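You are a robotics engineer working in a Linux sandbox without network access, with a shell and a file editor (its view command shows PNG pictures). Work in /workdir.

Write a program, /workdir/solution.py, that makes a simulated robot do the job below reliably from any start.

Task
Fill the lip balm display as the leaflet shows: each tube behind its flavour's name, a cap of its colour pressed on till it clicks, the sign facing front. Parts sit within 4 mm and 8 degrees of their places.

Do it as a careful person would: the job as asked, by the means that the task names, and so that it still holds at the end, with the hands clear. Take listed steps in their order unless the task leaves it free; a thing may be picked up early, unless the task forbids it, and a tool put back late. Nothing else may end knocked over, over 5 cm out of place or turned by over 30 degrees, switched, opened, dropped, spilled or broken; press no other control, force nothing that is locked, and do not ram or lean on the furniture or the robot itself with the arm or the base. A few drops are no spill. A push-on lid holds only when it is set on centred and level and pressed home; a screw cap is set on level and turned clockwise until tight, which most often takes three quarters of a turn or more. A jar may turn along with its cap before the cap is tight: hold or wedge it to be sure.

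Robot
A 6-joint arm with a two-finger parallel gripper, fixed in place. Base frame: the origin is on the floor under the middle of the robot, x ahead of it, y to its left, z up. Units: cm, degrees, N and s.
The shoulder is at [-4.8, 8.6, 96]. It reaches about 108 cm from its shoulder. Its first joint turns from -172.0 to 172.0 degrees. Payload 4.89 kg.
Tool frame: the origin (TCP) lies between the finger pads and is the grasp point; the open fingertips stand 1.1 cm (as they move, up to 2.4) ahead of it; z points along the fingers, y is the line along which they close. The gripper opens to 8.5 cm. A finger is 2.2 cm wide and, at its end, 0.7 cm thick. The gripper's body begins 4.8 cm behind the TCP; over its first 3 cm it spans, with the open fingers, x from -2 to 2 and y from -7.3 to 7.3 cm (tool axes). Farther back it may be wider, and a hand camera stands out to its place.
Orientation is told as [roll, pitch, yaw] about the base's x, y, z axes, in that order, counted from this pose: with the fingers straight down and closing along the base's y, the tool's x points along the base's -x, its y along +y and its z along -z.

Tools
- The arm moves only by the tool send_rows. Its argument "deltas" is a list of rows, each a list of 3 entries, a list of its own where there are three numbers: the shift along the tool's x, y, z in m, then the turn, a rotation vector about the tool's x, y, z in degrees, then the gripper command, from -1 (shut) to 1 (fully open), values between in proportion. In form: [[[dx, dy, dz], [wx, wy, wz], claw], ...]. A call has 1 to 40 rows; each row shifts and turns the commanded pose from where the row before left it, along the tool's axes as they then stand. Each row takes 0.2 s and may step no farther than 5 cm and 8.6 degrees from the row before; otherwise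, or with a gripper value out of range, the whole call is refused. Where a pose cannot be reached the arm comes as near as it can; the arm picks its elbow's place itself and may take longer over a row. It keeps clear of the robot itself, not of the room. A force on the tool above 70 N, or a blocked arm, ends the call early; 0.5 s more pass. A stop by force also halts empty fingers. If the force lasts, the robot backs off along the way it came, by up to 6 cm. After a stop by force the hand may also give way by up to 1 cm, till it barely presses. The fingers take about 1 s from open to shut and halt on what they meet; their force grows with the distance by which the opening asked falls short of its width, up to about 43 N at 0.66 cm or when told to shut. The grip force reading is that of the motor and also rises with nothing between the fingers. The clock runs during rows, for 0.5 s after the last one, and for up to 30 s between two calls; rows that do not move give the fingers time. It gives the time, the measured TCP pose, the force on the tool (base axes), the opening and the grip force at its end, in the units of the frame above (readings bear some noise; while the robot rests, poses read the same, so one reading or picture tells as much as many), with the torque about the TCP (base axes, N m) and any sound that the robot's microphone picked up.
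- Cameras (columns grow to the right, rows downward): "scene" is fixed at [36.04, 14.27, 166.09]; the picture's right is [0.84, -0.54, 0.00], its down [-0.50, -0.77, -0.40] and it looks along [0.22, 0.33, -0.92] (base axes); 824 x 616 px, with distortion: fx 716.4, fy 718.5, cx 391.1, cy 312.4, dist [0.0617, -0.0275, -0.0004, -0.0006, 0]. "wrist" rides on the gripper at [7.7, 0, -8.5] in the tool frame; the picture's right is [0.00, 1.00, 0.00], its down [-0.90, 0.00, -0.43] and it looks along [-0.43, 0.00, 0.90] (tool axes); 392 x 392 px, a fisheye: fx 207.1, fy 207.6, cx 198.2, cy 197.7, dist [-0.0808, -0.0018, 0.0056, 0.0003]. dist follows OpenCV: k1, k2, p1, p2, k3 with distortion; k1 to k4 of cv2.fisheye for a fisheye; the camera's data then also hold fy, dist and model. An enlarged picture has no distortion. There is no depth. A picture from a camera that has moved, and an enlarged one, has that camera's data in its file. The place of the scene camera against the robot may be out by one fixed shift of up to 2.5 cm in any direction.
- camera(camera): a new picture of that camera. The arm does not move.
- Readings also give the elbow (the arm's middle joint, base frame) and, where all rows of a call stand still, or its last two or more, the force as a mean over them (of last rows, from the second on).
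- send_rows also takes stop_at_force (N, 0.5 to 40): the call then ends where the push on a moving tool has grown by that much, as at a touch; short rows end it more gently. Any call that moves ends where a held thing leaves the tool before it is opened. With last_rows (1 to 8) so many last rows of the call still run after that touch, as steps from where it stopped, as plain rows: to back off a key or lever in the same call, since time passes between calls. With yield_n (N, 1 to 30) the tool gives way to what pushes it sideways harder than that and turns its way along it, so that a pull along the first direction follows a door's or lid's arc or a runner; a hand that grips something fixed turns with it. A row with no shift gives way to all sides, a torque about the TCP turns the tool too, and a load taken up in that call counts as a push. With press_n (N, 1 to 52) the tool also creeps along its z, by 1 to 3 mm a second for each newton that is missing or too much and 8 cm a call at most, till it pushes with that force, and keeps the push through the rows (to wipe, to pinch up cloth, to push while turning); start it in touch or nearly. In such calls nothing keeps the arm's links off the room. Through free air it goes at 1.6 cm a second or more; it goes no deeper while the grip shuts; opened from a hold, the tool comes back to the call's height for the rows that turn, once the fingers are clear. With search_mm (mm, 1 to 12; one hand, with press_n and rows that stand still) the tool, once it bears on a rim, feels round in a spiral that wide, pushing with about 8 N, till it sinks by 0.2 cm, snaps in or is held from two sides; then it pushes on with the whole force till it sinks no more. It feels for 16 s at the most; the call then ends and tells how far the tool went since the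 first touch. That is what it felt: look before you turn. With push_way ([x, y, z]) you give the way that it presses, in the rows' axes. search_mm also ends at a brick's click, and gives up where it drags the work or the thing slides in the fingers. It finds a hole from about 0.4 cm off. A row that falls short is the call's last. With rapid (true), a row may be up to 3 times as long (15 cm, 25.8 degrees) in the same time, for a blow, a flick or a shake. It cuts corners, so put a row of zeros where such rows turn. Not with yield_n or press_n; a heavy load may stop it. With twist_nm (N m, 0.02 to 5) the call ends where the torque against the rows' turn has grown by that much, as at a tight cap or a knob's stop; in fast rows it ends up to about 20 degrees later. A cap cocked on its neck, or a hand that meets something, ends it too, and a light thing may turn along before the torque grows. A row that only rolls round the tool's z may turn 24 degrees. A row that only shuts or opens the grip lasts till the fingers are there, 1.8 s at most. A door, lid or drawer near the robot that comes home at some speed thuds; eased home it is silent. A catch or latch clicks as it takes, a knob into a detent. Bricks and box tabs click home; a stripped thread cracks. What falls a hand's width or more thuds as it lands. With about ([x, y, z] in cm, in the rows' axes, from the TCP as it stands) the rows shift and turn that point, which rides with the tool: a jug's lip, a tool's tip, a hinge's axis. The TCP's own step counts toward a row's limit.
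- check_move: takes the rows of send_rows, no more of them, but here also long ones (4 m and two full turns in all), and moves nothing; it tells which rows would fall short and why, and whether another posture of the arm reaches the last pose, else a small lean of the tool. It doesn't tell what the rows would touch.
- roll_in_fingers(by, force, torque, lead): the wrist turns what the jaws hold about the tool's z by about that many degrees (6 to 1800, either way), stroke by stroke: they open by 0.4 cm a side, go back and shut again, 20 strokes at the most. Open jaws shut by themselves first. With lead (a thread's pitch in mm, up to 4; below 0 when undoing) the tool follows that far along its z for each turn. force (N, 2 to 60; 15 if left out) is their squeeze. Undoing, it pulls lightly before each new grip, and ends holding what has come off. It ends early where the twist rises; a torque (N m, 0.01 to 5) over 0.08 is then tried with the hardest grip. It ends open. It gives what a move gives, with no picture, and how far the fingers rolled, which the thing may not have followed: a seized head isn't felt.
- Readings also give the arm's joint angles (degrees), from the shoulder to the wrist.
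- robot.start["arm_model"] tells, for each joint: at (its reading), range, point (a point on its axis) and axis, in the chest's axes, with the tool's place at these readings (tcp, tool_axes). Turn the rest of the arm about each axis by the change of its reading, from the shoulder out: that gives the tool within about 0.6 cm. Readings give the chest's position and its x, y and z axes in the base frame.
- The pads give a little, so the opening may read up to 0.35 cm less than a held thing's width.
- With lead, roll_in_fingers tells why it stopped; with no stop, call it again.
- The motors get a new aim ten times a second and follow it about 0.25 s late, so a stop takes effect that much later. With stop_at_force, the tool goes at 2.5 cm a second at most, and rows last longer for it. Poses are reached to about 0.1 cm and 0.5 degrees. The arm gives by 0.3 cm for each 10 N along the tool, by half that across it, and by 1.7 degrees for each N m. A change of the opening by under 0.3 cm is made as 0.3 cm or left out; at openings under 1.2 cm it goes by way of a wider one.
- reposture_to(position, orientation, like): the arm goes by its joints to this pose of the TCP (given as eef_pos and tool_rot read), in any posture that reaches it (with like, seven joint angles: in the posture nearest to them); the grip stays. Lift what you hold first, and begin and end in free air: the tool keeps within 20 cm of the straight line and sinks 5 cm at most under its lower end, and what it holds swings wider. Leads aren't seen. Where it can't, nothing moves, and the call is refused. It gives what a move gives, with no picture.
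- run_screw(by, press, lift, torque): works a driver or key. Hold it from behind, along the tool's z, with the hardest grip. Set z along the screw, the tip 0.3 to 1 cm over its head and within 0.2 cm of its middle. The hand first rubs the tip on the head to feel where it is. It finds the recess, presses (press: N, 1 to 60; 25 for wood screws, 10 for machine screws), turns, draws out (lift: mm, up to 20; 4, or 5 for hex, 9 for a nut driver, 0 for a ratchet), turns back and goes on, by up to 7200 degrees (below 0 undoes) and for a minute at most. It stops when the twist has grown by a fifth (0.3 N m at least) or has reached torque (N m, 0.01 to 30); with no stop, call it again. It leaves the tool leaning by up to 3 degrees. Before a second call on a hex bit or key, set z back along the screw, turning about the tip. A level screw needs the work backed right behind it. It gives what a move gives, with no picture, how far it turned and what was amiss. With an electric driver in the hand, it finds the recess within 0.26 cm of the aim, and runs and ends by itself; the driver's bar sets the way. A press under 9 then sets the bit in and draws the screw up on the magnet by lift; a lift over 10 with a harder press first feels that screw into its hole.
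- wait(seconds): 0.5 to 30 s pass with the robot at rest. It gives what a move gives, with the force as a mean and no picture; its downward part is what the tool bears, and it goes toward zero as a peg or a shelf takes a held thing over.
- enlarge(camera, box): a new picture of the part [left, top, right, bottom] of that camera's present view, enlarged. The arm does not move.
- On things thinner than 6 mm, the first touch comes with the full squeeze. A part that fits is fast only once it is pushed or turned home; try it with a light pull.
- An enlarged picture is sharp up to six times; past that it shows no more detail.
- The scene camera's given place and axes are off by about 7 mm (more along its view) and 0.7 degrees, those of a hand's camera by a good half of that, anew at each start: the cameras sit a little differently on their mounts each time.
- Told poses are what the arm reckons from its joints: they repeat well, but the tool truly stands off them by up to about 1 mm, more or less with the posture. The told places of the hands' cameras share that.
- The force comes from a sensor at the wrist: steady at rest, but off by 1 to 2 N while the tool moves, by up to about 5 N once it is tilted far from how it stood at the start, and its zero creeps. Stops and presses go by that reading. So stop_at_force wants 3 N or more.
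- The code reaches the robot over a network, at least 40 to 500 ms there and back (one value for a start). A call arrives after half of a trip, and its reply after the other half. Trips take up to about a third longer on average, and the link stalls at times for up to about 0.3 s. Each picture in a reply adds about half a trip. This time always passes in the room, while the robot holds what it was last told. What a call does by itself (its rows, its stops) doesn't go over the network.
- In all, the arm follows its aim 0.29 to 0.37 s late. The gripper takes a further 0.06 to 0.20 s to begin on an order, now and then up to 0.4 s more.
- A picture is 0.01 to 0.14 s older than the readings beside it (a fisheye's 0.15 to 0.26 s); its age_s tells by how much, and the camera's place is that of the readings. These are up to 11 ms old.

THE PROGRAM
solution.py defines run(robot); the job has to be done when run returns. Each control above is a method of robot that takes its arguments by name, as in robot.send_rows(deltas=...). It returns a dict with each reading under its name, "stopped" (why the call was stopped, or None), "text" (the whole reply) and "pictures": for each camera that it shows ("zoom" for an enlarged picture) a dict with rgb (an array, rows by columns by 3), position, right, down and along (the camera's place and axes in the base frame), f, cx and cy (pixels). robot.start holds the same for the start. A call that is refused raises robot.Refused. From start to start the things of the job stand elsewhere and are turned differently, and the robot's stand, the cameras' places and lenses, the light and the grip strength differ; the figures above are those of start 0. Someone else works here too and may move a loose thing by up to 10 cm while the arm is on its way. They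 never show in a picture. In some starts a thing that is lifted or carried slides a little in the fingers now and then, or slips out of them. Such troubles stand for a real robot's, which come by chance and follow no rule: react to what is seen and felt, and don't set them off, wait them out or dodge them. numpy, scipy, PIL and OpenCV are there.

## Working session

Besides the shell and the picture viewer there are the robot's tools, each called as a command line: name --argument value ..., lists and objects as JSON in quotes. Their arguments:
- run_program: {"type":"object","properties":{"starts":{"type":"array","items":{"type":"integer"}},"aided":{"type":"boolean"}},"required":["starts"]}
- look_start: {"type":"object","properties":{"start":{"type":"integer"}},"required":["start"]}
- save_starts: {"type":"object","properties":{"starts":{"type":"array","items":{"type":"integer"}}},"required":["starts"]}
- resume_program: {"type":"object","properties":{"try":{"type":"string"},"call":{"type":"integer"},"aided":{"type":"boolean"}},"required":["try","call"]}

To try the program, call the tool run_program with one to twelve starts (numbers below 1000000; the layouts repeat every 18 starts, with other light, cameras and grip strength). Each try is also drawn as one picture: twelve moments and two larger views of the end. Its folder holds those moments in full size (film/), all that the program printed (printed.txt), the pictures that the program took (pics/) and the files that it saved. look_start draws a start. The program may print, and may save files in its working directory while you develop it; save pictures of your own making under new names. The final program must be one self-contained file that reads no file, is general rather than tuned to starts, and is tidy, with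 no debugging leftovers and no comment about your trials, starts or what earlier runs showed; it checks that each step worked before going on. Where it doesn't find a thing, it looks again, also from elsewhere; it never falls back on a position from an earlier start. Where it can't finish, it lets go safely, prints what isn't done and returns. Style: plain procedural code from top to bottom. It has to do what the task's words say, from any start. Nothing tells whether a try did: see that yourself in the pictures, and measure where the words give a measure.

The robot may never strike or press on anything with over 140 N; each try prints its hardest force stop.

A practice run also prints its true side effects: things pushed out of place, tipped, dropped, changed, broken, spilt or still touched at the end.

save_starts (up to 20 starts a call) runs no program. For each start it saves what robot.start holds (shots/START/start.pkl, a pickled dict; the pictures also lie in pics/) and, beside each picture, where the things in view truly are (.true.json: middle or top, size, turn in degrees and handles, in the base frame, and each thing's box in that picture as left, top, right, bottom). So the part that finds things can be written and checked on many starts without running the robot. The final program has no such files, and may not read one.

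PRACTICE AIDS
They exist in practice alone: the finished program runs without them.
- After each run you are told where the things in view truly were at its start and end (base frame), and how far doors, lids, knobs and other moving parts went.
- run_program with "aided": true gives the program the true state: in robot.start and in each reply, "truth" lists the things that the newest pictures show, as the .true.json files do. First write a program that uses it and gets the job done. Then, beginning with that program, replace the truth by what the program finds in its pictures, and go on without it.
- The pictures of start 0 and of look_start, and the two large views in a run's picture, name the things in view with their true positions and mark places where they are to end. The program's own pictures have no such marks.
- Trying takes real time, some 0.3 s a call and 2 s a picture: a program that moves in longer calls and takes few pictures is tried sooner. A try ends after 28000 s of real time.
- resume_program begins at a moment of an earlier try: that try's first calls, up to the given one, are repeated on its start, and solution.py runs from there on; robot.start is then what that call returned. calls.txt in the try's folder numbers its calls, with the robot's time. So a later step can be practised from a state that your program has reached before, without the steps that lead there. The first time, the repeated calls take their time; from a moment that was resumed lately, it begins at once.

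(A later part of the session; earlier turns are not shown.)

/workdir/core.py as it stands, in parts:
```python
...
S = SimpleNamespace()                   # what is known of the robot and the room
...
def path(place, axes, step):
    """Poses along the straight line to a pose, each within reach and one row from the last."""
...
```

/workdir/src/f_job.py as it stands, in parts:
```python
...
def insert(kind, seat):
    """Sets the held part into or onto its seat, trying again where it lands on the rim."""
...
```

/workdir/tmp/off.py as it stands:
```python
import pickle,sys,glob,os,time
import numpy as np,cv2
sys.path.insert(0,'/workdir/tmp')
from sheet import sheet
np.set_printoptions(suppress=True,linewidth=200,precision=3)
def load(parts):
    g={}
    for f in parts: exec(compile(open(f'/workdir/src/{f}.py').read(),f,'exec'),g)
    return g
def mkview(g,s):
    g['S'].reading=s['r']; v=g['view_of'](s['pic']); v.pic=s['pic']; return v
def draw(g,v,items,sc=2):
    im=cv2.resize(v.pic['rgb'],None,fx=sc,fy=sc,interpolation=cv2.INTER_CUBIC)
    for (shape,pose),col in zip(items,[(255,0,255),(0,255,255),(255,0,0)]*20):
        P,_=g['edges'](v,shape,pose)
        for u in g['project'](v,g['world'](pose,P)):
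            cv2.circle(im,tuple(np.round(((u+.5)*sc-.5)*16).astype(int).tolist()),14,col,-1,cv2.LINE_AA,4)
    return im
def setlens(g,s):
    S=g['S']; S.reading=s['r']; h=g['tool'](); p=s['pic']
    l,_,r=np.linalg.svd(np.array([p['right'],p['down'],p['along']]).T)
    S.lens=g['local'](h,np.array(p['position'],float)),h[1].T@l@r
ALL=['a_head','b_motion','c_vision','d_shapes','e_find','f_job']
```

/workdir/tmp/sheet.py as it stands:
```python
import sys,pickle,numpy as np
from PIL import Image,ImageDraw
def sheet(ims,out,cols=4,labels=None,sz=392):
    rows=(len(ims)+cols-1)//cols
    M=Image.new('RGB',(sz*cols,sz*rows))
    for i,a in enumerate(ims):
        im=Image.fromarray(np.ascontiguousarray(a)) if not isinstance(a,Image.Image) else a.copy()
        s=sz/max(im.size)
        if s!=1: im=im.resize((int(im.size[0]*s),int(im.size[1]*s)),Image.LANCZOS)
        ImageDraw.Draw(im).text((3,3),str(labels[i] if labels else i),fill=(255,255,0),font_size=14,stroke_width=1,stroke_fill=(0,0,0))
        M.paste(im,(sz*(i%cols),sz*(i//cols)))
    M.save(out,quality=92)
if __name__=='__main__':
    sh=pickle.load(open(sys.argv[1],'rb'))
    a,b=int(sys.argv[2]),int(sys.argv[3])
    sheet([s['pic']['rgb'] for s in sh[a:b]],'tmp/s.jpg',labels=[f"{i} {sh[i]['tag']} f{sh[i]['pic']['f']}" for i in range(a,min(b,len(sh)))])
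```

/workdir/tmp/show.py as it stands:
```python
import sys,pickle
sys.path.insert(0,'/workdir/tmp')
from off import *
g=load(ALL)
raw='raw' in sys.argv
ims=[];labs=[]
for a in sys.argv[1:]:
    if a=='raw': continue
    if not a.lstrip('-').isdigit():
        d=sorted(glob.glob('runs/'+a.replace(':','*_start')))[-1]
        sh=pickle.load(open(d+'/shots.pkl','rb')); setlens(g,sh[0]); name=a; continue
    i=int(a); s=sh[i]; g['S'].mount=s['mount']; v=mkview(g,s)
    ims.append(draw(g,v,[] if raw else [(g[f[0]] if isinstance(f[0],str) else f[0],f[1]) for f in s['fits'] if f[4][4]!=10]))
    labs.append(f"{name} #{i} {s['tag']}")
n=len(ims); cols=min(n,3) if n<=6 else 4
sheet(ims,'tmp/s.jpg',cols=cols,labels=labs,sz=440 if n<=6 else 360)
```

run_program --starts '[200,201,202,203,204,205,206,207,208,209,210,214]'

```text
start 200: the program ran to its end; ended at 966 s after 524 calls; force stops 0; side effects: none; picture: runs/016_start200/film.png
truly, at the start (base frame, cm): lip balm display middle [70.6, 35.4, 78.2], turned -104.0 degrees; mint lip balm middle [70.1, 55.6, 77.6], turned -106.0 degrees; mint lip balm middle [64.4, 52.5, 77.6], turned -56.0 degrees; mint lip balm middle [75.8, 58.7, 77.6], turned -6.0 degrees; rose lip balm middle [67.0, 61.3, 77.6], turned -106.0 degrees; rose lip balm middle [68.8, 51.2, 77.6], turned -56.0 degrees; rose lip balm middle [74.5, 54.3, 77.6], turned -6.0 degrees; honey lip balm middle [65.7, 56.9, 77.6], turned -106.0 degrees; honey lip balm middle [71.4, 60.0, 77.6], turned -56.0 degrees; honey lip balm middle [73.2, 49.9, 77.6], turned -6.0 degrees; display sign middle [76.6, 15.1, 78.0], turned -121.0 degrees; green cap middle [53.5, 8.5, 75.3], turned -72.0 degrees; green cap middle [55.0, 17.6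, 75.3], turned -72.0 degrees; green cap middle [60.2, 14.9, 75.3], turned -72.0 degrees; pink cap middle [52.3, 12.4, 75.3], turned -72.0 degrees; pink cap middle [58.9, 18.9, 75.3], turned -72.0 degrees
truly, at the end (base frame, cm): lip balm display middle [70.6, 35.4, 78.2], turned -104.0 degrees; mint lip balm middle [70.4, 40.7, 79.7], turned -151.0 degrees; mint lip balm middle [74.7, 39.6, 80.9], turned -101.0 degrees; mint lip balm middle [66.1, 41.7, 78.5], turned -51.0 degrees; rose lip balm middle [69.2, 35.9, 79.7], turned -151.0 degrees; rose lip balm middle [73.5, 34.8, 80.9], turned -101.0 degrees; rose lip balm middle [64.9, 36.9, 78.5], turned -50.0 degrees; honey lip balm middle [72.3, 29.9, 80.9], turned -150.0 degrees; honey lip balm middle [63.7, 32.0, 78.5], turned -100.0 degrees; honey lip balm middle [68.0, 31.0, 79.7], turned -51.0 degrees; display sign middle [77.0, 33.9, 84.4], turned -104.0 degrees; green cap middle [74.7, 39.6, 83.6], turned -57.0 degrees; green cap middle [70.4, 40.7, 82.4], turned -27.0 degrees; green cap middle [66.1, 41.7, 81.2], turned -12.0 degrees; pink cap middle [73.5, 34.8, 83.6], turned -57.0 degrees; pink cap middle [69.2, 35.9, 82.4], turned -27.0 degrees
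real 499 cpu 56

start 201: the program ran to its end; ended at 892 s after 520 calls; force stops 0; side effects: none; picture: runs/016_start201/film.png
truly, at the start (base frame, cm): lip balm display middle [62.2, 34.7, 78.2], turned 174.0 degrees; mint lip balm middle [43.2, 48.2, 77.6], turned -89.0 degrees; mint lip balm middle [38.7, 43.5, 77.6], turned -39.0 degrees; mint lip balm middle [47.7, 52.9, 77.6], turned 11.0 degrees; rose lip balm middle [38.5, 52.7, 77.6], turned -89.0 degrees; rose lip balm middle [43.3, 43.6, 77.6], turned -39.0 degrees; rose lip balm middle [47.8, 48.3, 77.6], turned 11.0 degrees; honey lip balm middle [38.6, 48.1, 77.6], turned -89.0 degrees; honey lip balm middle [43.1, 52.8, 77.6], turned -39.0 degrees; honey lip balm middle [47.9, 43.7, 77.6], turned 11.0 degrees; display sign middle [64.8, 13.5, 78.0], turned -113.0 degrees; green cap middle [39.2, 12.2, 75.3], turned -103.0 degrees; green cap middle [45.0, 19.3, 75.3], turned -103.0 degrees; green cap middle [48.1, 14.4, 75.3], turned -103.0 degrees; pink cap middle [40.1, 16.2, 75.3], turned -103.0 degrees; pink cap middle [49.1, 18.4, 75.3], turned -103.0 degrees
truly, at the end (base frame, cm): lip balm display middle [62.2, 34.7, 78.2], turned 174.0 degrees; mint lip balm middle [67.4, 35.6, 79.7], turned -48.0 degrees; mint lip balm middle [67.0, 31.3, 80.9], turned -175.0 degrees; mint lip balm middle [67.8, 40.0, 78.5], turned 7.0 degrees; rose lip balm middle [62.4, 36.1, 79.7], turned -51.0 degrees; rose lip balm middle [62.0, 31.8, 80.9], turned -174.0 degrees; rose lip balm middle [62.9, 40.5, 78.5], turned 56.0 degrees; honey lip balm middle [57.0, 32.3, 80.9], turned 134.0 degrees; honey lip balm middle [57.9, 41.0, 78.5], turned 9.0 degrees; honey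 lip balm middle [57.5, 36.6, 79.7], turned 56.0 degrees; display sign middle [61.6, 28.1, 84.4], turned 175.0 degrees; green cap middle [67.0, 31.3, 83.6], turned -66.0 degrees; green cap middle [67.4, 35.6, 82.4], turned -81.0 degrees; green cap middle [67.8, 40.0, 81.2], turned -117.0 degrees; pink cap middle [62.0, 31.8, 83.6], turned -32.0 degrees; pink cap middle [62.9, 40.5, 81.2], turned -73.0 degrees
real 469 cpu 46

start 202: the program ran to its end; ended at 1391 s after 694 calls; force stops 0; side effects: none; picture: runs/016_start202/film.png
truly, at the start (base frame, cm): lip balm display middle [76.1, 49.5, 78.2], turned -83.0 degrees; mint lip balm middle [67.3, 67.5, 77.6], turned -92.0 degrees; mint lip balm middle [62.6, 63.1, 77.6], turned -42.0 degrees; mint lip balm middle [72.0, 72.0, 77.6], turned 8.0 degrees; rose lip balm middle [62.8, 72.3, 77.6], turned -92.0 degrees; rose lip balm middle [67.2, 62.9, 77.6], turned -42.0 degrees; rose lip balm middle [71.9, 67.4, 77.6], turned 8.0 degrees; honey lip balm middle [62.7, 67.7, 77.6], turned -92.0 degrees; honey lip balm middle [67.4, 72.1, 77.6], turned -42.0 degrees; honey lip balm middle [71.8, 62.8, 77.6], turned 8.0 degrees; display sign middle [77.8, 30.4, 78.0], turned -105.0 degrees; green cap middle [54.6, 24.9, 75.3], turned -82.0 degrees; green cap middle [57.5, 33.7, 75.3], turned -82.0 degrees; green cap middle [62.2, 30.1, 75.3], turned -82.0 degrees; pink cap middle [54.0, 29.0, 75.3], turned -82.0 degrees; pink cap middle [61.6, 34.2, 75.3], turned -82.0 degrees
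truly, at the end (base frame, cm): lip balm display middle [76.1, 49.5, 78.2], turned -83.0 degrees; mint lip balm middle [74.1, 54.3, 79.7], turned -122.0 degrees; mint lip balm middle [78.3, 54.8, 80.9], turned -71.0 degrees; mint lip balm middle [69.6, 53.8, 78.5], turned -51.0 degrees; rose lip balm middle [74.6, 49.3, 79.7], turned -136.0 degrees; rose lip balm middle [79.0, 49.9, 80.9], turned -69.0 degrees; rose lip balm middle [70.2, 48.8, 78.5], turned -22.0 degrees; honey lip balm middle [79.6, 44.9, 80.9], turned -128.0 degrees; honey lip balm middle [71.6, 26.7, 74.8], turned 156.0 degrees; honey lip balm middle [75.2, 44.4, 79.7], turned -21.0 degrees; display sign middle [82.7, 50.2, 84.4], turned -83.0 degrees; green cap middle [78.3, 54.8, 83.6], turned -126.0 degrees; green cap middle [74.1, 54.3, 82.4], turned -97.0 degrees; green cap middle [62.2, 30.1, 75.3], turned -82.0 degrees; pink cap middle [74.6, 49.3, 82.4], turned -67.0 degrees; pink cap middle [61.6, 34.2, 75.3], turned -82.0 degrees
Trying again: stopped in row 10: the held thing left the tool; the commanded pose is now the measured one.
Trying again: the tube would not go home.
Trying again: the tube would not go home.
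Trying again: the tube would not go home.
Trying again: the rose cap is no longer where it was.
Stopped: no honey tube was found. Not done: honey tube at [ 5.  -5.9], mint cap at [-5.  -5.9], rose cap at [ 0.  -5.9], honey cap at [ 5.  -5.9]
real 827 cpu 205

start 203: the program ran to its end; ended at 895 s after 513 calls; force stops 0; side effects: none; picture: runs/016_start203/film.png
truly, at the start (base frame, cm): lip balm display middle [65.8, 41.1, 78.2], turned -105.0 degrees; mint lip balm middle [66.9, 61.4, 77.6], turned -84.0 degrees; mint lip balm middle [62.9, 56.3, 77.6], turned -34.0 degrees; mint lip balm middle [71.0, 66.5, 77.6], turned 16.0 degrees; rose lip balm middle [61.9, 65.5, 77.6], turned -84.0 degrees; rose lip balm middle [67.4, 56.8, 77.6], turned -34.0 degrees; rose lip balm middle [71.5, 61.9, 77.6], turned 16.0 degrees; honey lip balm middle [62.4, 60.9, 77.6], turned -84.0 degrees; honey lip balm middle [66.4, 66.0, 77.6], turned -34.0 degrees; honey lip balm middle [72.0, 57.3, 77.6], turned 16.0 degrees; display sign middle [73.2, 16.4, 78.0], turned -105.0 degrees; green cap middle [49.4, 14.8, 75.3], turned -95.0 degrees; green cap middle [54.2, 22.7, 75.3], turned -95.0 degrees; green cap middle [58.0, 18.3, 75.3], turned -95.0 degrees; pink cap middle [49.7, 19.0, 75.3], turned -95.0 degrees; pink cap middle [58.3, 22.4, 75.3], turned -95.0 degrees
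truly, at the end (base frame, cm): lip balm display middle [65.8, 41.1, 78.2], turned -105.0 degrees; mint lip balm middle [65.6, 46.3, 79.7], turned -148.0 degrees; mint lip balm middle [69.9, 45.2, 80.9], turned -95.0 degrees; mint lip balm middle [61.4, 47.4, 78.5], turned -18.0 degrees; rose lip balm middle [64.3, 41.5, 79.7], turned -148.0 degrees; rose lip balm middle [68.6, 40.4, 80.9], turned -65.0 degrees; rose lip balm middle [60.1, 42.6, 78.5], turned -30.0 degrees; honey lip balm middle [67.3, 35.6, 80.9], turned -146.0 degrees; honey lip balm middle [58.8, 37.8, 78.5], turned -99.0 degrees; honey lip balm middle [63.1, 36.7, 79.7], turned -15.0 degrees; display sign middle [72.2, 39.3, 84.4], turned -105.0 degrees; green cap middle [69.9, 45.2, 83.6], turned -74.0 degrees; green cap middle [65.6, 46.3, 82.4], turned -119.0 degrees; green cap middle [61.4, 47.4, 81.2], turned -121.0 degrees; pink cap middle [68.6, 40.4, 83.6], turned -74.0 degrees; pink cap middle [60.1, 42.6, 81.2], turned -82.0 degrees
real 482 cpu 47

start 204: the program ran to its end; ended at 1147 s after 521 calls; force stops 0; side effects: none; picture: runs/016_start204/film.png
truly, at the start (base frame, cm): lip balm display middle [64.3, 40.9, 78.2], turned -110.0 degrees; mint lip balm middle [59.3, 60.4, 77.6], turned -93.0 degrees; mint lip balm middle [54.5, 56.0, 77.6], turned -43.0 degrees; mint lip balm middle [64.1, 64.7, 77.6], turned 7.0 degrees; rose lip balm middle [54.9, 65.2, 77.6], turned -93.0 degrees; rose lip balm middle [59.1, 55.8, 77.6], turned -43.0 degrees; rose lip balm middle [63.9, 60.1, 77.6], turned 7.0 degrees; honey lip balm middle [54.7, 60.6, 77.6], turned -93.0 degrees; honey lip balm middle [59.5, 65.0, 77.6], turned -43.0 degrees; honey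 lip balm middle [63.7, 55.6, 77.6], turned 7.0 degrees; display sign middle [66.1, 19.1, 78.0], turned -86.0 degrees; green cap middle [45.7, 16.6, 75.3], turned -102.0 degrees; green cap middle [51.4, 23.8, 75.3], turned -102.0 degrees; green cap middle [54.6, 19.0, 75.3], turned -102.0 degrees; pink cap middle [46.5, 20.6, 75.3], turned -102.0 degrees; pink cap middle [55.5, 23.0, 75.3], turned -102.0 degrees
truly, at the end (base frame, cm): lip balm display middle [64.3, 40.9, 78.2], turned -110.0 degrees; mint lip balm middle [64.6, 46.2, 79.7], turned -153.0 degrees; mint lip balm middle [68.8, 44.7, 80.9], turned -97.0 degrees; mint lip balm middle [60.4, 47.7, 78.5], turned -54.0 degrees; rose lip balm middle [62.9, 41.5, 79.7], turned -155.0 degrees; rose lip balm middle [67.1, 40.0, 80.9], turned -86.0 degrees; rose lip balm middle [58.8, 43.0, 78.5], turned -53.0 degrees; honey lip balm middle [65.3, 35.3, 80.9], turned -154.0 degrees; honey lip balm middle [57.1, 38.3, 78.5], turned -103.0 degrees; honey lip balm middle [61.2, 36.8, 79.7], turned -54.0 degrees; display sign middle [70.4, 38.6, 84.4], turned -110.0 degrees; green cap middle [68.8, 44.7, 83.6], turned -162.0 degrees; green cap middle [64.6, 46.2, 82.4], turned -99.0 degrees; green cap middle [60.4, 47.7, 81.2], turned -118.0 degrees; pink cap middle [67.1, 40.0, 83.6], turned -75.0 degrees; pink cap middle [58.8, 43.0, 81.2], turned -87.0 degrees
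real 545 cpu 46

start 205: the program ran to its end; ended at 857 s after 516 calls; force stops 0; side effects: none; picture: runs/016_start205/film.png
truly, at the start (base frame, cm): lip balm display middle [66.2, 39.9, 78.2], turned -77.0 degrees; mint lip balm middle [54.4, 60.0, 77.6], turned -69.0 degrees; mint lip balm middle [51.8, 54.1, 77.6], turned -19.0 degrees; mint lip balm middle [57.1, 65.9, 77.6], turned 31.0 degrees; rose lip balm middle [48.5, 62.7, 77.6], turned -69.0 degrees; rose lip balm middle [56.1, 55.7, 77.6], turned -19.0 degrees; rose lip balm middle [58.8, 61.6, 77.6], turned 31.0 degrees; honey lip balm middle [50.1, 58.4, 77.6], turned -69.0 degrees; honey lip balm middle [52.8, 64.3, 77.6], turned -19.0 degrees; honey lip balm middle [60.4, 57.3, 77.6], turned 31.0 degrees; display sign middle [70.0, 17.1, 78.0], turned -115.0 degrees; green cap middle [49.0, 16.2, 75.3], turned -97.0 degrees; green cap middle [54.1, 23.9, 75.3], turned -97.0 degrees; green cap middle [57.7, 19.3, 75.3], turned -97.0 degrees; pink cap middle [49.5, 20.3, 75.3], turned -97.0 degrees; pink cap middle [58.2, 23.4, 75.3], turned -97.0 degrees
truly, at the end (base frame, cm): lip balm display middle [66.2, 39.9, 78.2], turned -77.0 degrees; mint lip balm middle [63.6, 44.5, 79.7], turned -88.0 degrees; mint lip balm middle [68.0, 45.4, 80.9], turned -35.0 degrees; mint lip balm middle [59.4, 43.5, 78.5], turned 11.0 degrees; rose lip balm middle [64.8, 39.6, 79.7], turned -94.0 degrees; rose lip balm middle [69.1, 40.5, 80.9], turned -36.0 degrees; rose lip balm middle [60.5, 38.6, 78.5], turned -3.0 degrees; honey lip balm middle [70.2, 35.7, 80.9], turned -86.0 degrees; honey lip balm middle [61.6, 33.7, 78.5], turned -50.0 degrees; honey lip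 balm middle [65.9, 34.7, 79.7], turned 15.0 degrees; display sign middle [72.7, 41.3, 84.4], turned -78.0 degrees; green cap middle [68.0, 45.4, 83.6], turned -137.0 degrees; green cap middle [63.6, 44.5, 82.4], turned -121.0 degrees; green cap middle [59.4, 43.5, 81.2], turned -124.0 degrees; pink cap middle [69.1, 40.5, 83.6], turned -138.0 degrees; pink cap middle [60.5, 38.6, 81.2], turned -85.0 degrees
real 457 cpu 46

start 206: the program ran to its end; ended at 1025 s after 511 calls; force stops 0; side effects: none; picture: runs/016_start206/film.png
truly, at the start (base frame, cm): lip balm display middle [71.9, 39.3, 78.2], turned -102.0 degrees; mint lip balm middle [64.7, 59.3, 77.6], turned -78.0 degrees; mint lip balm middle [61.2, 53.9, 77.6], turned -28.0 degrees; mint lip balm middle [68.2, 64.8, 77.6], turned 22.0 degrees; rose lip balm middle [59.2, 62.8, 77.6], turned -78.0 degrees; rose lip balm middle [65.7, 54.8, 77.6], turned -28.0 degrees; rose lip balm middle [69.2, 60.3, 77.6], turned 22.0 degrees; honey lip balm middle [60.2, 58.3, 77.6], turned -78.0 degrees; honey lip balm middle [63.7, 63.8, 77.6], turned -28.0 degrees; honey lip balm middle [70.2, 55.8, 77.6], turned 22.0 degrees; display sign middle [84.9, 16.9, 78.0], turned -118.0 degrees; green cap middle [64.5, 14.5, 75.3], turned -80.0 degrees; green cap middle [67.1, 23.4, 75.3], turned -80.0 degrees; green cap middle [71.9, 20.1, 75.3], turned -80.0 degrees; pink cap middle [63.7, 18.6, 75.3], turned -80.0 degrees; pink cap middle [71.1, 24.1, 75.3], turned -80.0 degrees
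truly, at the end (base frame, cm): lip balm display middle [71.9, 39.3, 78.2], turned -102.0 degrees; mint lip balm middle [71.6, 44.5, 79.7], turned -106.0 degrees; mint lip balm middle [75.9, 43.6, 80.9], turned -57.0 degrees; mint lip balm middle [67.3, 45.4, 78.5], turned -51.0 degrees; rose lip balm middle [70.5, 39.6, 79.7], turned -120.0 degrees; rose lip balm middle [74.8, 38.7, 80.9], turned -58.0 degrees; rose lip balm middle [66.2, 40.5, 78.5], turned -18.0 degrees; honey lip balm middle [73.7, 33.9, 80.9], turned -107.0 degrees; honey lip balm middle [65.1, 35.7, 78.5], turned -69.0 degrees; honey lip balm middle [69.5, 34.7, 79.7], turned -4.0 degrees; display sign middle [78.4, 37.9, 84.4], turned -102.0 degrees; green cap middle [75.9, 43.6, 83.6], turned -48.0 degrees; green cap middle [71.6, 44.5, 82.4], turned -107.0 degrees; green cap middle [67.3, 45.4, 81.2], turned -2.0 degrees; pink cap middle [74.8, 38.7, 83.6], turned -157.0 degrees; pink cap middle [66.2, 40.5, 81.2], turned -54.0 degrees
real 506 cpu 46

start 207: the program ran to its end; ended at 917 s after 518 calls; force stops 0; side effects: none; picture: runs/016_start207/film.png
truly, at the start (base frame, cm): lip balm display middle [65.8, 46.5, 78.2], turned -80.0 degrees; mint lip balm middle [49.0, 65.6, 77.6], turned -91.0 degrees; mint lip balm middle [44.2, 61.1, 77.6], turned -41.0 degrees; mint lip balm middle [53.7, 70.1, 77.6], turned 9.0 degrees; rose lip balm middle [44.5, 70.3, 77.6], turned -91.0 degrees; rose lip balm middle [48.8, 61.0, 77.6], turned -41.0 degrees; rose lip balm middle [53.6, 65.5, 77.6], turned 9.0 degrees; honey lip balm middle [44.4, 65.7, 77.6], turned -91.0 degrees; honey lip balm middle [49.1, 70.2, 77.6], turned -41.0 degrees; honey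 lip balm middle [53.4, 60.9, 77.6], turned 9.0 degrees; display sign middle [70.7, 21.2, 78.0], turned -87.0 degrees; green cap middle [44.5, 22.8, 75.3], turned -104.0 degrees; green cap middle [50.5, 29.8, 75.3], turned -104.0 degrees; green cap middle [53.5, 24.8, 75.3], turned -104.0 degrees; pink cap middle [45.5, 26.8, 75.3], turned -104.0 degrees; pink cap middle [54.6, 28.8, 75.3], turned -104.0 degrees
truly, at the end (base frame, cm): lip balm display middle [65.8, 46.5, 78.2], turned -80.0 degrees; mint lip balm middle [63.5, 51.2, 79.7], turned -118.0 degrees; mint lip balm middle [67.9, 52.0, 80.9], turned -70.0 degrees; mint lip balm middle [59.2, 50.4, 78.5], turned -25.0 degrees; rose lip balm middle [64.4, 46.2, 79.7], turned -125.0 degrees; rose lip balm middle [68.7, 47.0, 80.9], turned -69.0 degrees; rose lip balm middle [60.0, 45.5, 78.5], turned -21.0 degrees; honey lip balm middle [69.6, 42.1, 80.9], turned -123.0 degrees; honey lip balm middle [60.9, 40.6, 78.5], turned -84.0 degrees; honey lip balm middle [65.2, 41.3, 79.7], turned -20.0 degrees; display sign middle [72.4, 47.6, 84.4], turned -80.0 degrees; green cap middle [67.9, 52.0, 83.6], turned -113.0 degrees; green cap middle [63.5, 51.2, 82.4], turned -96.0 degrees; green cap middle [59.2, 50.4, 81.2], turned -117.0 degrees; pink cap middle [68.7, 47.0, 83.6], turned -104.0 degrees; pink cap middle [60.0, 45.5, 81.2], turned -88.0 degrees
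real 497 cpu 49

start 208: the program ran to its end; ended at 963 s after 519 calls; force stops 0; side effects: none; picture: runs/016_start208/film.png
truly, at the start (base frame, cm): lip balm display middle [64.8, 48.5, 78.2], turned -81.0 degrees; mint lip balm middle [49.4, 68.8, 77.6], turned -91.0 degrees; mint lip balm middle [44.7, 64.3, 77.6], turned -41.0 degrees; mint lip balm middle [54.0, 73.4, 77.6], turned 9.0 degrees; rose lip balm middle [44.8, 73.5, 77.6], turned -91.0 degrees; rose lip balm middle [49.3, 64.2, 77.6], turned -41.0 degrees; rose lip balm middle [54.0, 68.8, 77.6], turned 9.0 degrees; honey lip balm middle [44.8, 68.9, 77.6], turned -91.0 degrees; honey lip balm middle [49.4, 73.4, 77.6], turned -41.0 degrees; honey lip balm middle [53.9, 64.2, 77.6], turned 9.0 degrees; display sign middle [70.2, 26.8, 78.0], turned -107.0 degrees; green cap middle [48.0, 23.3, 75.3], turned -94.0 degrees; green cap middle [52.8, 31.3, 75.3], turned -94.0 degrees; green cap middle [56.6, 26.8, 75.3], turned -94.0 degrees; pink cap middle [48.3, 27.4, 75.3], turned -94.0 degrees; pink cap middle [56.9, 30.9, 75.3], turned -94.0 degrees
truly, at the end (base frame, cm): lip balm display middle [64.8, 48.5, 78.2], turned -81.0 degrees; mint lip balm middle [62.6, 53.2, 79.7], turned -121.0 degrees; mint lip balm middle [67.0, 54.0, 80.9], turned -70.0 degrees; mint lip balm middle [58.2, 52.5, 78.5], turned -20.0 degrees; rose lip balm middle [63.4, 48.3, 79.7], turned -124.0 degrees; rose lip balm middle [67.8, 49.0, 80.9], turned -70.0 degrees; rose lip balm middle [59.0, 47.6, 78.5], turned -19.0 degrees; honey lip balm middle [68.5, 44.1, 80.9], turned -121.0 degrees; honey lip balm middle [59.8, 42.7, 78.5], turned -88.0 degrees; honey lip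 balm middle [64.2, 43.4, 79.7], turned -34.0 degrees; display sign middle [71.4, 49.5, 84.4], turned -81.0 degrees; green cap middle [67.0, 54.0, 83.6], turned -124.0 degrees; green cap middle [62.6, 53.2, 82.4], turned -95.0 degrees; green cap middle [58.2, 52.5, 81.2], turned -94.0 degrees; pink cap middle [67.8, 49.0, 83.6], turned -122.0 degrees; pink cap middle [59.0, 47.6, 81.2], turned -90.0 degrees
real 489 cpu 47

start 209: the program ran to its end; ended at 866 s after 508 calls; force stops 0; side effects: none; picture: runs/016_start209/film.png
truly, at the start (base frame, cm): lip balm display middle [65.1, 45.6, 78.2], turned -92.0 degrees; mint lip balm middle [55.9, 64.9, 77.6], turned -81.0 degrees; mint lip balm middle [52.1, 59.6, 77.6], turned -31.0 degrees; mint lip balm middle [59.8, 70.1, 77.6], turned 19.0 degrees; rose lip balm middle [50.7, 68.7, 77.6], turned -81.0 degrees; rose lip balm middle [56.6, 60.3, 77.6], turned -31.0 degrees; rose lip balm middle [60.5, 65.5, 77.6], turned 19.0 degrees; honey lip balm middle [51.4, 64.2, 77.6], turned -81.0 degrees; honey lip balm middle [55.2, 69.4, 77.6], turned -31.0 degrees; honey lip balm middle [61.2, 61.0, 77.6], turned 19.0 degrees; display sign middle [67.0, 26.0, 78.0], turned -73.0 degrees; green cap middle [46.6, 23.6, 75.3], turned -106.0 degrees; green cap middle [52.9, 30.4, 75.3], turned -106.0 degrees; green cap middle [55.7, 25.3, 75.3], turned -106.0 degrees; pink cap middle [47.8, 27.6, 75.3], turned -106.0 degrees; pink cap middle [56.9, 29.3, 75.3], turned -106.0 degrees
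truly, at the end (base frame, cm): lip balm display middle [65.1, 45.6, 78.2], turned -92.0 degrees; mint lip balm middle [63.8, 50.7, 79.7], turned -141.0 degrees; mint lip balm middle [68.2, 50.6, 80.9], turned -92.0 degrees; mint lip balm middle [59.4, 50.9, 78.5], turned -41.0 degrees; rose lip balm middle [63.6, 45.7, 79.7], turned -126.0 degrees; rose lip balm middle [68.0, 45.5, 80.9], turned -91.0 degrees; rose lip balm middle [59.1, 45.9, 78.5], turned -26.0 degrees; honey lip balm middle [67.8, 40.5, 80.9], turned -141.0 degrees; honey lip balm middle [59.0, 40.9, 78.5], turned -76.0 degrees; honey lip balm middle [63.4, 40.8, 79.7], turned -42.0 degrees; display sign middle [71.7, 45.3, 84.4], turned -92.0 degrees; green cap middle [68.2, 50.6, 83.6], turned -136.0 degrees; green cap middle [59.4, 50.9, 81.2], turned -90.0 degrees; green cap middle [63.8, 50.7, 82.4], turned -106.0 degrees; pink cap middle [68.0, 45.5, 83.6], turned -136.0 degrees; pink cap middle [59.1, 45.9, 81.2], turned -88.0 degrees
real 463 cpu 44

start 210: the program ran to its end; ended at 862 s after 504 calls; force stops 0; side effects: none; picture: runs/016_start210/film.png
truly, at the start (base frame, cm): lip balm display middle [62.0, 44.2, 78.2], turned -88.0 degrees; mint lip balm middle [56.9, 61.5, 77.6], turned -91.0 degrees; mint lip balm middle [52.2, 57.0, 77.6], turned -41.0 degrees; mint lip balm middle [61.7, 66.0, 77.6], turned 9.0 degrees; rose lip balm middle [52.5, 66.2, 77.6], turned -91.0 degrees; rose lip balm middle [56.8, 56.9, 77.6], turned -41.0 degrees; rose lip balm middle [61.5, 61.4, 77.6], turned 9.0 degrees; honey lip balm middle [52.3, 61.6, 77.6], turned -91.0 degrees; honey lip balm middle [57.1, 66.1, 77.6], turned -41.0 degrees; honey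 lip balm middle [61.4, 56.8, 77.6], turned 9.0 degrees; display sign middle [67.4, 25.7, 78.0], turned -93.0 degrees; green cap middle [42.3, 22.4, 75.3], turned -92.0 degrees; green cap middle [46.7, 30.6, 75.3], turned -92.0 degrees; green cap middle [50.7, 26.3, 75.3], turned -92.0 degrees; pink cap middle [42.5, 26.6, 75.3], turned -92.0 degrees; pink cap middle [50.9, 30.5, 75.3], turned -92.0 degrees
truly, at the end (base frame, cm): lip balm display middle [62.0, 44.2, 78.2], turned -88.0 degrees; mint lip balm middle [60.4, 49.2, 79.7], turned -138.0 degrees; mint lip balm middle [64.8, 49.4, 80.9], turned -87.0 degrees; mint lip balm middle [56.0, 49.0, 78.5], turned -39.0 degrees; rose lip balm middle [60.5, 44.1, 79.7], turned -138.0 degrees; rose lip balm middle [65.0, 44.4, 80.9], turned -87.0 degrees; rose lip balm middle [56.1, 44.0, 78.5], turned -22.0 degrees; honey lip balm middle [65.1, 39.3, 80.9], turned -138.0 degrees; honey lip balm middle [56.2, 39.0, 78.5], turned -88.0 degrees; honey lip balm middle [60.7, 39.2, 79.7], turned -53.0 degrees; display sign middle [68.7, 44.4, 84.4], turned -88.0 degrees; green cap middle [64.8, 49.4, 83.6], turned -138.0 degrees; green cap middle [60.4, 49.2, 82.4], turned -109.0 degrees; green cap middle [56.0, 49.0, 81.2], turned -109.0 degrees; pink cap middle [65.0, 44.4, 83.6], turned -139.0 degrees; pink cap middle [56.1, 44.0, 81.2], turned -79.0 degrees
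real 469 cpu 51

start 214: the program ran to its end; ended at 977 s after 514 calls; force stops 0; side effects: none; picture: runs/016_start214/film.png
truly, at the start (base frame, cm): lip balm display middle [64.1, 30.4, 78.2], turned -90.0 degrees; mint lip balm middle [42.6, 44.9, 77.6], turned -96.0 degrees; mint lip balm middle [37.5, 40.8, 77.6], turned -46.0 degrees; mint lip balm middle [47.7, 49.0, 77.6], turned 4.0 degrees; rose lip balm middle [38.5, 50.0, 77.6], turned -96.0 degrees; rose lip balm middle [42.1, 40.4, 77.6], turned -46.0 degrees; rose lip balm middle [47.2, 44.4, 77.6], turned 4.0 degrees; honey lip balm middle [38.0, 45.4, 77.6], turned -96.0 degrees; honey lip balm middle [43.1, 49.5, 77.6], turned -46.0 degrees; honey lip balm middle [46.7, 39.9, 77.6], turned 4.0 degrees; display sign middle [63.9, 10.8, 78.0], turned -111.0 degrees; green cap middle [41.3, 16.9, 75.3], turned -76.0 degrees; green cap middle [43.3, 26.0, 75.3], turned -76.0 degrees; green cap middle [48.3, 22.9, 75.3], turned -76.0 degrees; pink cap middle [40.3, 21.0, 75.3], turned -76.0 degrees; pink cap middle [47.3, 27.0, 75.3], turned -76.0 degrees
truly, at the end (base frame, cm): lip balm display middle [64.1, 30.4, 78.2], turned -90.0 degrees; mint lip balm middle [62.6, 35.4, 79.7], turned -143.0 degrees; mint lip balm middle [67.0, 35.4, 80.9], turned -113.0 degrees; mint lip balm middle [58.2, 35.5, 78.5], turned -42.0 degrees; rose lip balm middle [62.6, 30.4, 79.7], turned -127.0 degrees; rose lip balm middle [67.0, 30.4, 80.9], turned -91.0 degrees; rose lip balm middle [58.2, 30.4, 78.5], turned -29.0 degrees; honey lip balm middle [67.0, 25.4, 80.9], turned -141.0 degrees; honey lip balm middle [58.2, 25.5, 78.5], turned -92.0 degrees; honey lip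 balm middle [62.6, 25.4, 79.7], turned -43.0 degrees; display sign middle [70.7, 30.3, 84.4], turned -91.0 degrees; green cap middle [67.0, 35.4, 83.6], turned -48.0 degrees; green cap middle [62.6, 35.4, 82.4], turned -124.0 degrees; green cap middle [58.2, 35.5, 81.2], turned -32.0 degrees; pink cap middle [67.0, 30.4, 83.6], turned -46.0 degrees; pink cap middle [58.2, 30.4, 81.2], turned -79.0 degrees
real 484 cpu 46
```

```bash
cd /workdir; python3 tmp/stats.py 016 | cut -c1-900; grep -n "!!\|PRINT\|==" runs/016_start202/log.txt | cut -c1-140 | sed -n 1,24p; grep -n "would not" -B14 runs/016_start202/log.txt | head -16 | cut -c1-150
```

```text
locate_display ?             n 251 med 0.66 low 0.44(200#95) 0.44(200#100) 0.47(200#120) dmax [0.22, 0.17, 0.49]
calibrate DISPLAY            n  60 med 0.82 low 0.74(200#4) 0.75(200#6) 0.75(201#7) dmax [1.1, 0.77, 0.53]
centre_on_fingers ?          n  12 med 0.86 low 0.78(208#8) 0.83(214#8) 0.84(203#8) dmax [0.0, 0.08, 0.0]
find_sign SIGN_IN_REST       n  13 med 0.68 low 0.05(205#10) 0.57(200#10) 0.62(203#10) dmax [1.23, 0.59, 0.41]
pick_sign SIGN               n  24 med 0.86 low 0.65(203#12) 0.66(200#12) 0.66(208#12) dmax [0.22, 0.2, 0.28]
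measure_entry ?              n  12 med 0.74 low 0.63(200#14) 0.66(214#14) 0.70(208#14) dmax [0.05, 0.07, 0.06]
stands_at SIGN               n  12 med 0.81 low 0.72(200#16) 0.76(203#16) 0.80(202#16) dmax [0.08, 0.3, 0.12]
pick_round TUBE_HEAD         n 108 med 0.72 low 0.55(200#99) 0.58(200#31) 0.58(200#74) dmax [0.18, 0.17, 0.15]
measure_entry HOLE           n 135 med 0.74 low 0.47(202#69) 0.48(202#42) 0.48(202#43) dmax [0.11, 0.14, 0.02]
measure_held TUBE            n 135 med 0.65 low 0.08(202#42) 0.10(202#41) 0.10(202#48) dmax [0.13, 0.05, 0.08]
stands_at TUBE_HEAD          n 107 med 0.80 low 0.53(202#71) 0.65(200#102) 0.67(200#107) dmax [0.11, 0.33, 0.2]
pick_round CAP               n 106 med 0.74 low 0.03(202#85) 0.55(210#47) 0.57(210#107) dmax [0.36, 0.91, 0.57]
measure_entry TUBE_HEAD      n 105 med 0.77 low 0.57(201#56) 0.58(201#51) 0.60(201#61) dmax [0.16, 0.14, 0.08]
measure_held CAP             n 105 med 0.61 low 0.17(207#114) 0.32(200#116) 0.33(200#121) dmax [0.14, 0.02, 0.06]
stands_at CAP                n 105 med 0.64 low 0.42(200#87) 0.45(200#92) 0.48(200#82) dmax [0.17, 0.23, 0.25]
202 th3 206   !!send stopped in row 10: the held thing left the tool; the comm; 202 th3 206  Trying again: stopped in row 10: the held thing left the tool; th; 202 th3 try2; 202 th3 try3; 202 th3 try4; 202 th3 try5; 202 th3 try6; 202 th3 try7; 202 th3 try8; 202 th3 369  Trying again: the tube would not go home.; 202 th3 try9; 202 th3 try10; 202 th3 try11; 202 th3 try12; 202 th3 try13; 202 th3 try14; 202 th3 try15; 202 th3 try16; 202 th3 520  Trying again: the tube would not go home.; 202 th3 try17; 202 th3 try18; 202 th3 try19; 202 th3 try20; 202 th3 try21; 202 th3 try22; 202 th3 try23; 202 th3 try24; 202 th3 664  Trying again: the tube would not go home.; 202 th3 try25; 202 th3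 try26; 202 th3 try27; 202 th3 try28; 202 th3 try29; 202 cr3 840  Trying again: the rose cap is no longer where it was.; 202 th-6 1385  Stopped: no honey tube was found. Not done: honey tube at [ 5.  ; 204 sd7 pus
9:32 == sd7
24:82 == tm3
45:134 == tr3
60:178 == th3
66:206   !!send stopped in row 10: the held thing left the tool; the commanded pose is now the measured one None [79.52, 44.84, 94.86] 0.0
67:206 PRINT Trying again: stopped in row 10: the held thing left the tool; the commanded pose is now the measured one.
122:369 PRINT Trying again: the tube would not go home.
172:520 PRINT Trying again: the tube would not go home.
222:664 PRINT Trying again: the tube would not go home.
256:765 == cm3
278:828 == cr3
281:840 PRINT Trying again: the rose cap is no longer where it was.
297:893 == ch3
313:942 == tm-2
328:987 == tr-2
343:1041 == th-2
358:1086 == cm-2
374:1136 == cr-2
390:1188 == ch-2
406:1242 == tm-6
421:1290 == tr-6
436:1346 == th-6
456:1385 PRINT Stopped: no honey tube was found. Not done: honey tube at [ 5.  -5.9], mint cap at [-5.  -5.9], rose cap at [ 0.  -5.9], hone
108-329   settle [-0.01, -0.01, 0.03] [-0.39, 0.05, -0.12] stretch 69.98
109-332   sink 2.7 4 True z 85.68 foot [79.53, 44.85, 79.88] F [-0.8, 0.4, 0.3] open 1.49 
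110-335   #45 measure_entry HOLE like 0.5 at [79.55, 44.9, 79.81] d [-0.01, 0.08, 0.02] rot [0.0, 0.0, 0.0]
111-335   #45 measure_held TUBE like 0.11 at [79.41, 44.85, 83.13] d [-0.07, 0.04, 0.04] rot [-0.0, 0.3, -0.0]
112-335   held [1.09, -0.0, 5.72] [-0.1, 0.5, -0.0] []
113-335   entry ([79.55, 44.9, 79.81], [-0.01, 0.08, 2.02]) 
114-344   settle [0.03, 0.01, 0.01] [0.19, 0.01, 0.04] stretch 70.13
115-347   sink 2.7 4 True z 85.69 foot [79.68, 44.99, 79.89] F [0.5, -0.1, 0.2] open 1.49 
116-350   #46 measure_entry HOLE like 0.49 at [79.55, 44.95, 79.77] d [-0.07, 0.08, -0.02] rot [0.0, 0.0, 0.0]
117-350   #46 measure_held TUBE like 0.11 at [79.37, 44.92, 83.18] d [-0.06, 0.03, 0.04] rot [-0.0, 0.3, -0.0]
118-350   held [1.09, -0.0, 5.72] [-0.1, 0.5, -0.0] []
119-350   entry ([79.55, 44.95, 79.77], [-0.07, 0.08, 1.98]) 
120-365   settle [0.03, -0.03, 0.05] [-0.11, 0.08, -0.24] stretch 69.86
121-367   sink 2.7 4 True z 85.67 foot [79.43, 44.93, 79.87] F [0.0, 0.5, 0.3] open 1.49 
122:369 PRINT Trying again: the tube would not go home.
--
```

```bash
cd /workdir; sed -n '61,84p;236,256p' runs/016_start202/log.txt | cut -c1-150; python3 tmp/show.py 016:202 36 39 40 41 71 016:207 114
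```

```text
185   #34 parts m(67,68) m(72,72) r(63,72) r(72,67) h(63,68) h(72,63) h(67,72)
190   #35 pick_round TUBE_HEAD like 0.77 at [62.72, 67.75, 74.48] d [0.06, 0.02, 0.02] rot [0.0, 0.0, 0.0]
192   settle [0.05, -0.02, 0.02] [0.06, -0.08, 0.07] stretch 78.49
196   sink 5.2 8 False z 80.01 foot  F [0.2, -0.1, 0.2] open 2.76 
202   took [62.72, 67.75, 74.48] head 36.53 tilt 0 open 1.51 27.6
206   !!send stopped in row 10: the held thing left the tool; the commanded pose is now the measured one None [79.52, 44.84, 94.86] 0.0
206 PRINT Trying again: stopped in row 10: the held thing left the tool; the commanded pose is now the measured one.
214   #36 parts m(67,67) m(72,72) r(63,72) r(72,67) h(72,63) h(68,72)
219   #37 pick_round TUBE_HEAD like 0.69 at [67.4, 72.25, 74.53] d [-0.14, 0.04, 0.07] rot [0.0, 0.0, 0.0]
221   settle [-0.02, 0.06, -0.01] [0.18, -0.12, -0.06] stretch 79.13
225   sink 5.12 8 False z 80.29 foot  F [0.8, -0.1, -0.5] open 2.81 
230   took [67.4, 72.25, 74.53] head 81.53 tilt 15 open 1.51 27.9
236   #38 locate_display ? like 0.7 at [76.04, 49.52, 73.99] d [-0.02, 0.02, 0.03] rot [0.0, 0.0, -0.1]
238   #39 measure_entry HOLE like 0.54 at [79.57, 44.91, 79.77] d [-0.03, 0.1, -0.02] rot [0.0, 0.0, 0.0]
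238   #39 measure_held TUBE like 0.68 at [79.71, 44.95, 83.97] d [0.07, -0.0, -0.04] rot [-0.0, 0.3, 0.0]
238   held [1.09, -0.0, 5.72] [-0.1, 0.5, -0.0] []
238   entry ([79.57, 44.91, 79.77], [-0.03, 0.1, 1.98]) 
245   settle [0.01, -0.03, 0.25] [0.09, 0.1, -0.19] stretch 70.0
246   sink 2.7 4 True z 85.67 foot [79.39, 44.87, 79.86] F [0.3, 0.4, 2.4] open 1.49 
249   #40 measure_entry HOLE like 0.55 at [79.55, 44.89, 79.79] d [-0.01, 0.08, 0.0] rot [0.0, 0.0, 0.0]
249   #40 measure_held TUBE like 0.12 at [79.26, 44.74, 83.17] d [-0.07, 0.04, 0.03] rot [0.0, 0.3, -0.0]
249   held [1.09, -0.0, 5.72] [-0.1, 0.5, -0.0] []
249   entry ([79.55, 44.89, 79.79], [-0.01, 0.08, 2.0]) 
262   settle [-0.03, 0.02, -0.01] [0.0, -0.01, -0.31] stretch 69.98
704   #68 measure_entry HOLE like 0.5 at [79.57, 44.91, 79.77] d [-0.02, 0.09, 0.02] rot [0.0, 0.0, 0.0]
704   #68 measure_held TUBE like 0.12 at [79.38, 44.92, 83.16] d [-0.0, 0.04, 0.03] rot [-0.0, 0.3, 0.0]
704   held [1.09, -0.0, 5.72] [-0.1, 0.5, -0.0] []
704   entry ([79.57, 44.91, 79.77], [-0.02, 0.09, 2.02]) 
717   settle [0.04, -0.01, -0.01] [-0.01, 0.09, 0.15] stretch 70.08
720   sink 2.7 4 True z 85.62 foot [79.72, 44.9, 79.82] F [-0.2, -0.2, 0.2] open 1.49 
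723   #69 measure_entry HOLE like 0.47 at [79.58, 44.92, 79.75] d [-0.03, 0.1, 0.0] rot [0.0, 0.0, 0.0]
723   #69 measure_held TUBE like 0.13 at [79.41, 44.9, 83.14] d [0.01, 0.03, 0.03] rot [0.0, 0.2, 0.0]
723   held [1.09, -0.0, 5.72] [-0.1, 0.5, -0.0] []
723   entry ([79.58, 44.92, 79.75], [-0.03, 0.1, 2.0]) 
732   settle [0.03, -0.01, 0.02] [-0.02, 0.19, -0.05] stretch 69.94
734   sink 2.7 4 True z 85.61 foot [79.46, 44.94, 79.81] F [0.3, 0.1, 0.4] open 1.49 
737   #70 measure_entry HOLE like 0.5 at [79.58, 44.9, 79.77] d [-0.01, 0.1, 0.02] rot [0.0, 0.0, 0.0]
737   #70 measure_held TUBE like 0.1 at [79.44, 44.87, 83.08] d [-0.03, 0.04, -0.04] rot [0.0, -0.3, -0.0]
737   held [1.47, -0.01, 7.84] [-0.1, -1.0, -0.0] []
737   entry ([79.58, 44.9, 79.77], [-0.01, 0.1, 2.02]) 
755   settle [0.02, -0.04, 0.01] [0.18, 0.17, 0.3] stretch 70.95
762   sink 2.7 4 False z 85.59 foot [79.6, 44.93, 77.63] F [0.1, 0.1, 1.9] open 1.49 
765   #71 stands_at TUBE_HEAD like 0.53 at [79.81, 44.9, 77.83] d [0.01, 0.33, 0.08] rot [2.4, 0.0, 0.0]
765   -> None
765 == cm3
```

View /workdir/tmp/s.jpg

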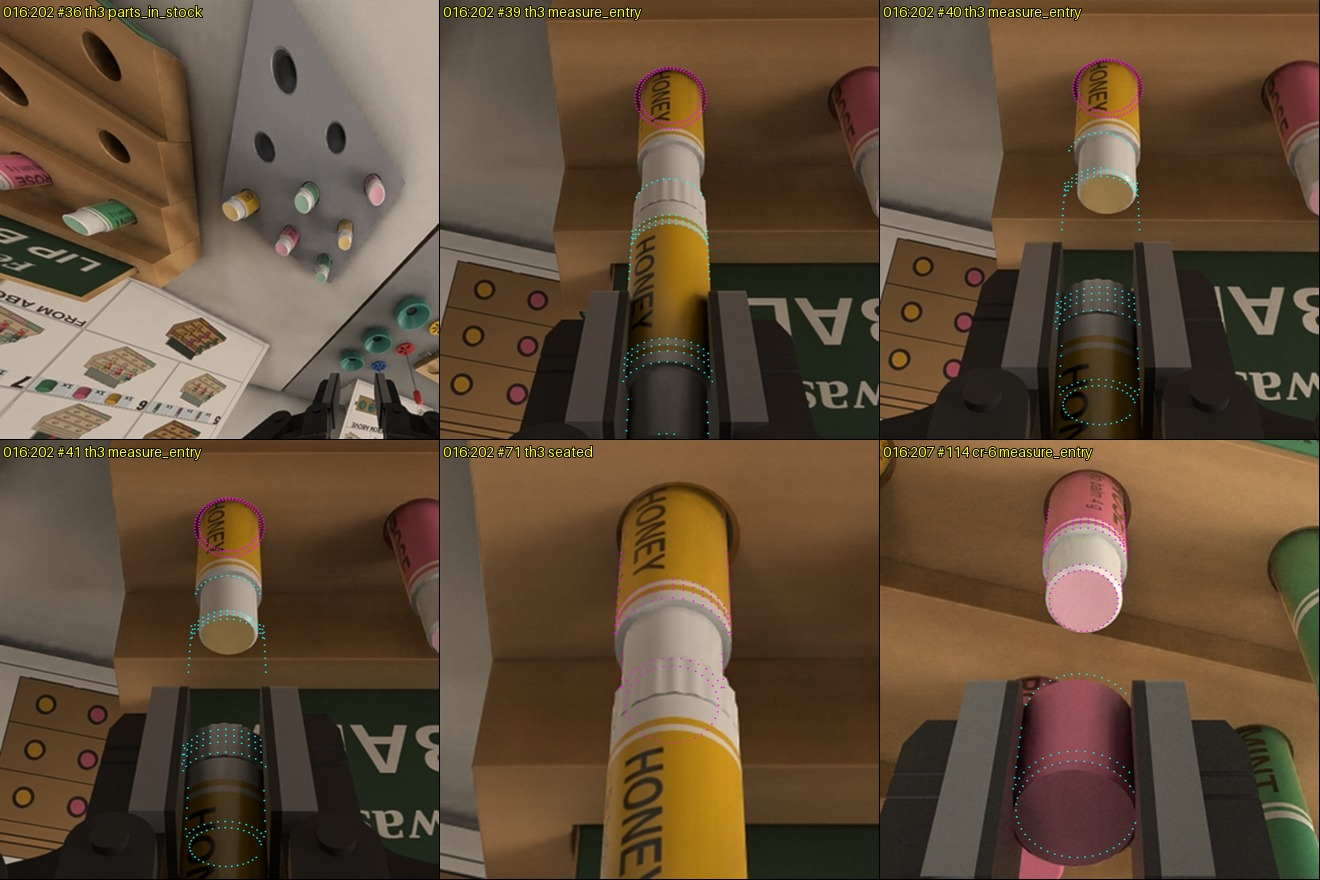

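```bash
cd /workdir; cat > tmp/w1.py <<'E'
import sys
sys.path.insert(0,'/workdir/tmp')
from off import *
g=load(ALL); S=g['S']
ims=[];labs=[]
for d in sorted(glob.glob('runs/015*')):
    sh=pickle.load(open(d+'/shots.pkl','rb')); setlens(g,sh[0]); seen=[]
    for i,s in enumerate(sh):
        if not s['truth'] or s['pic'].get('model')=='fisheye': continue
        for t in s['truth']:
            if t.get('tilt',0)>10 and t['centre'][2]>70 and not any(np.linalg.norm(np.array(t['centre'])-c)<1 for c in seen):
                S.mount=s['mount']; v=mkview(g,s); u=g['project'](v,np.array(t['centre'],float))
                if u.min()<30 or u.max()>360: continue
                seen.append(np.array(t['centre']))
                r=v.focal[0]*4/np.linalg.norm(g['camera'](v)[0]-t['centre'])
                M=np.array([[110/r,0,110-u[0]*110/r],[0,110/r,110-u[1]*110/r]])
                ims.append(cv2.warpAffine(s['pic']['rgb'],M,(220,220),flags=cv2.INTER_CUBIC)); labs.append(f"{d[-2:]}#{i} {t['name'][:7]} {t['tilt']}")
sheet(ims,'tmp/s.jpg',cols=6,labels=labs,sz=220)
E
python3 tmp/w1.py
```

```text
(no output)
```

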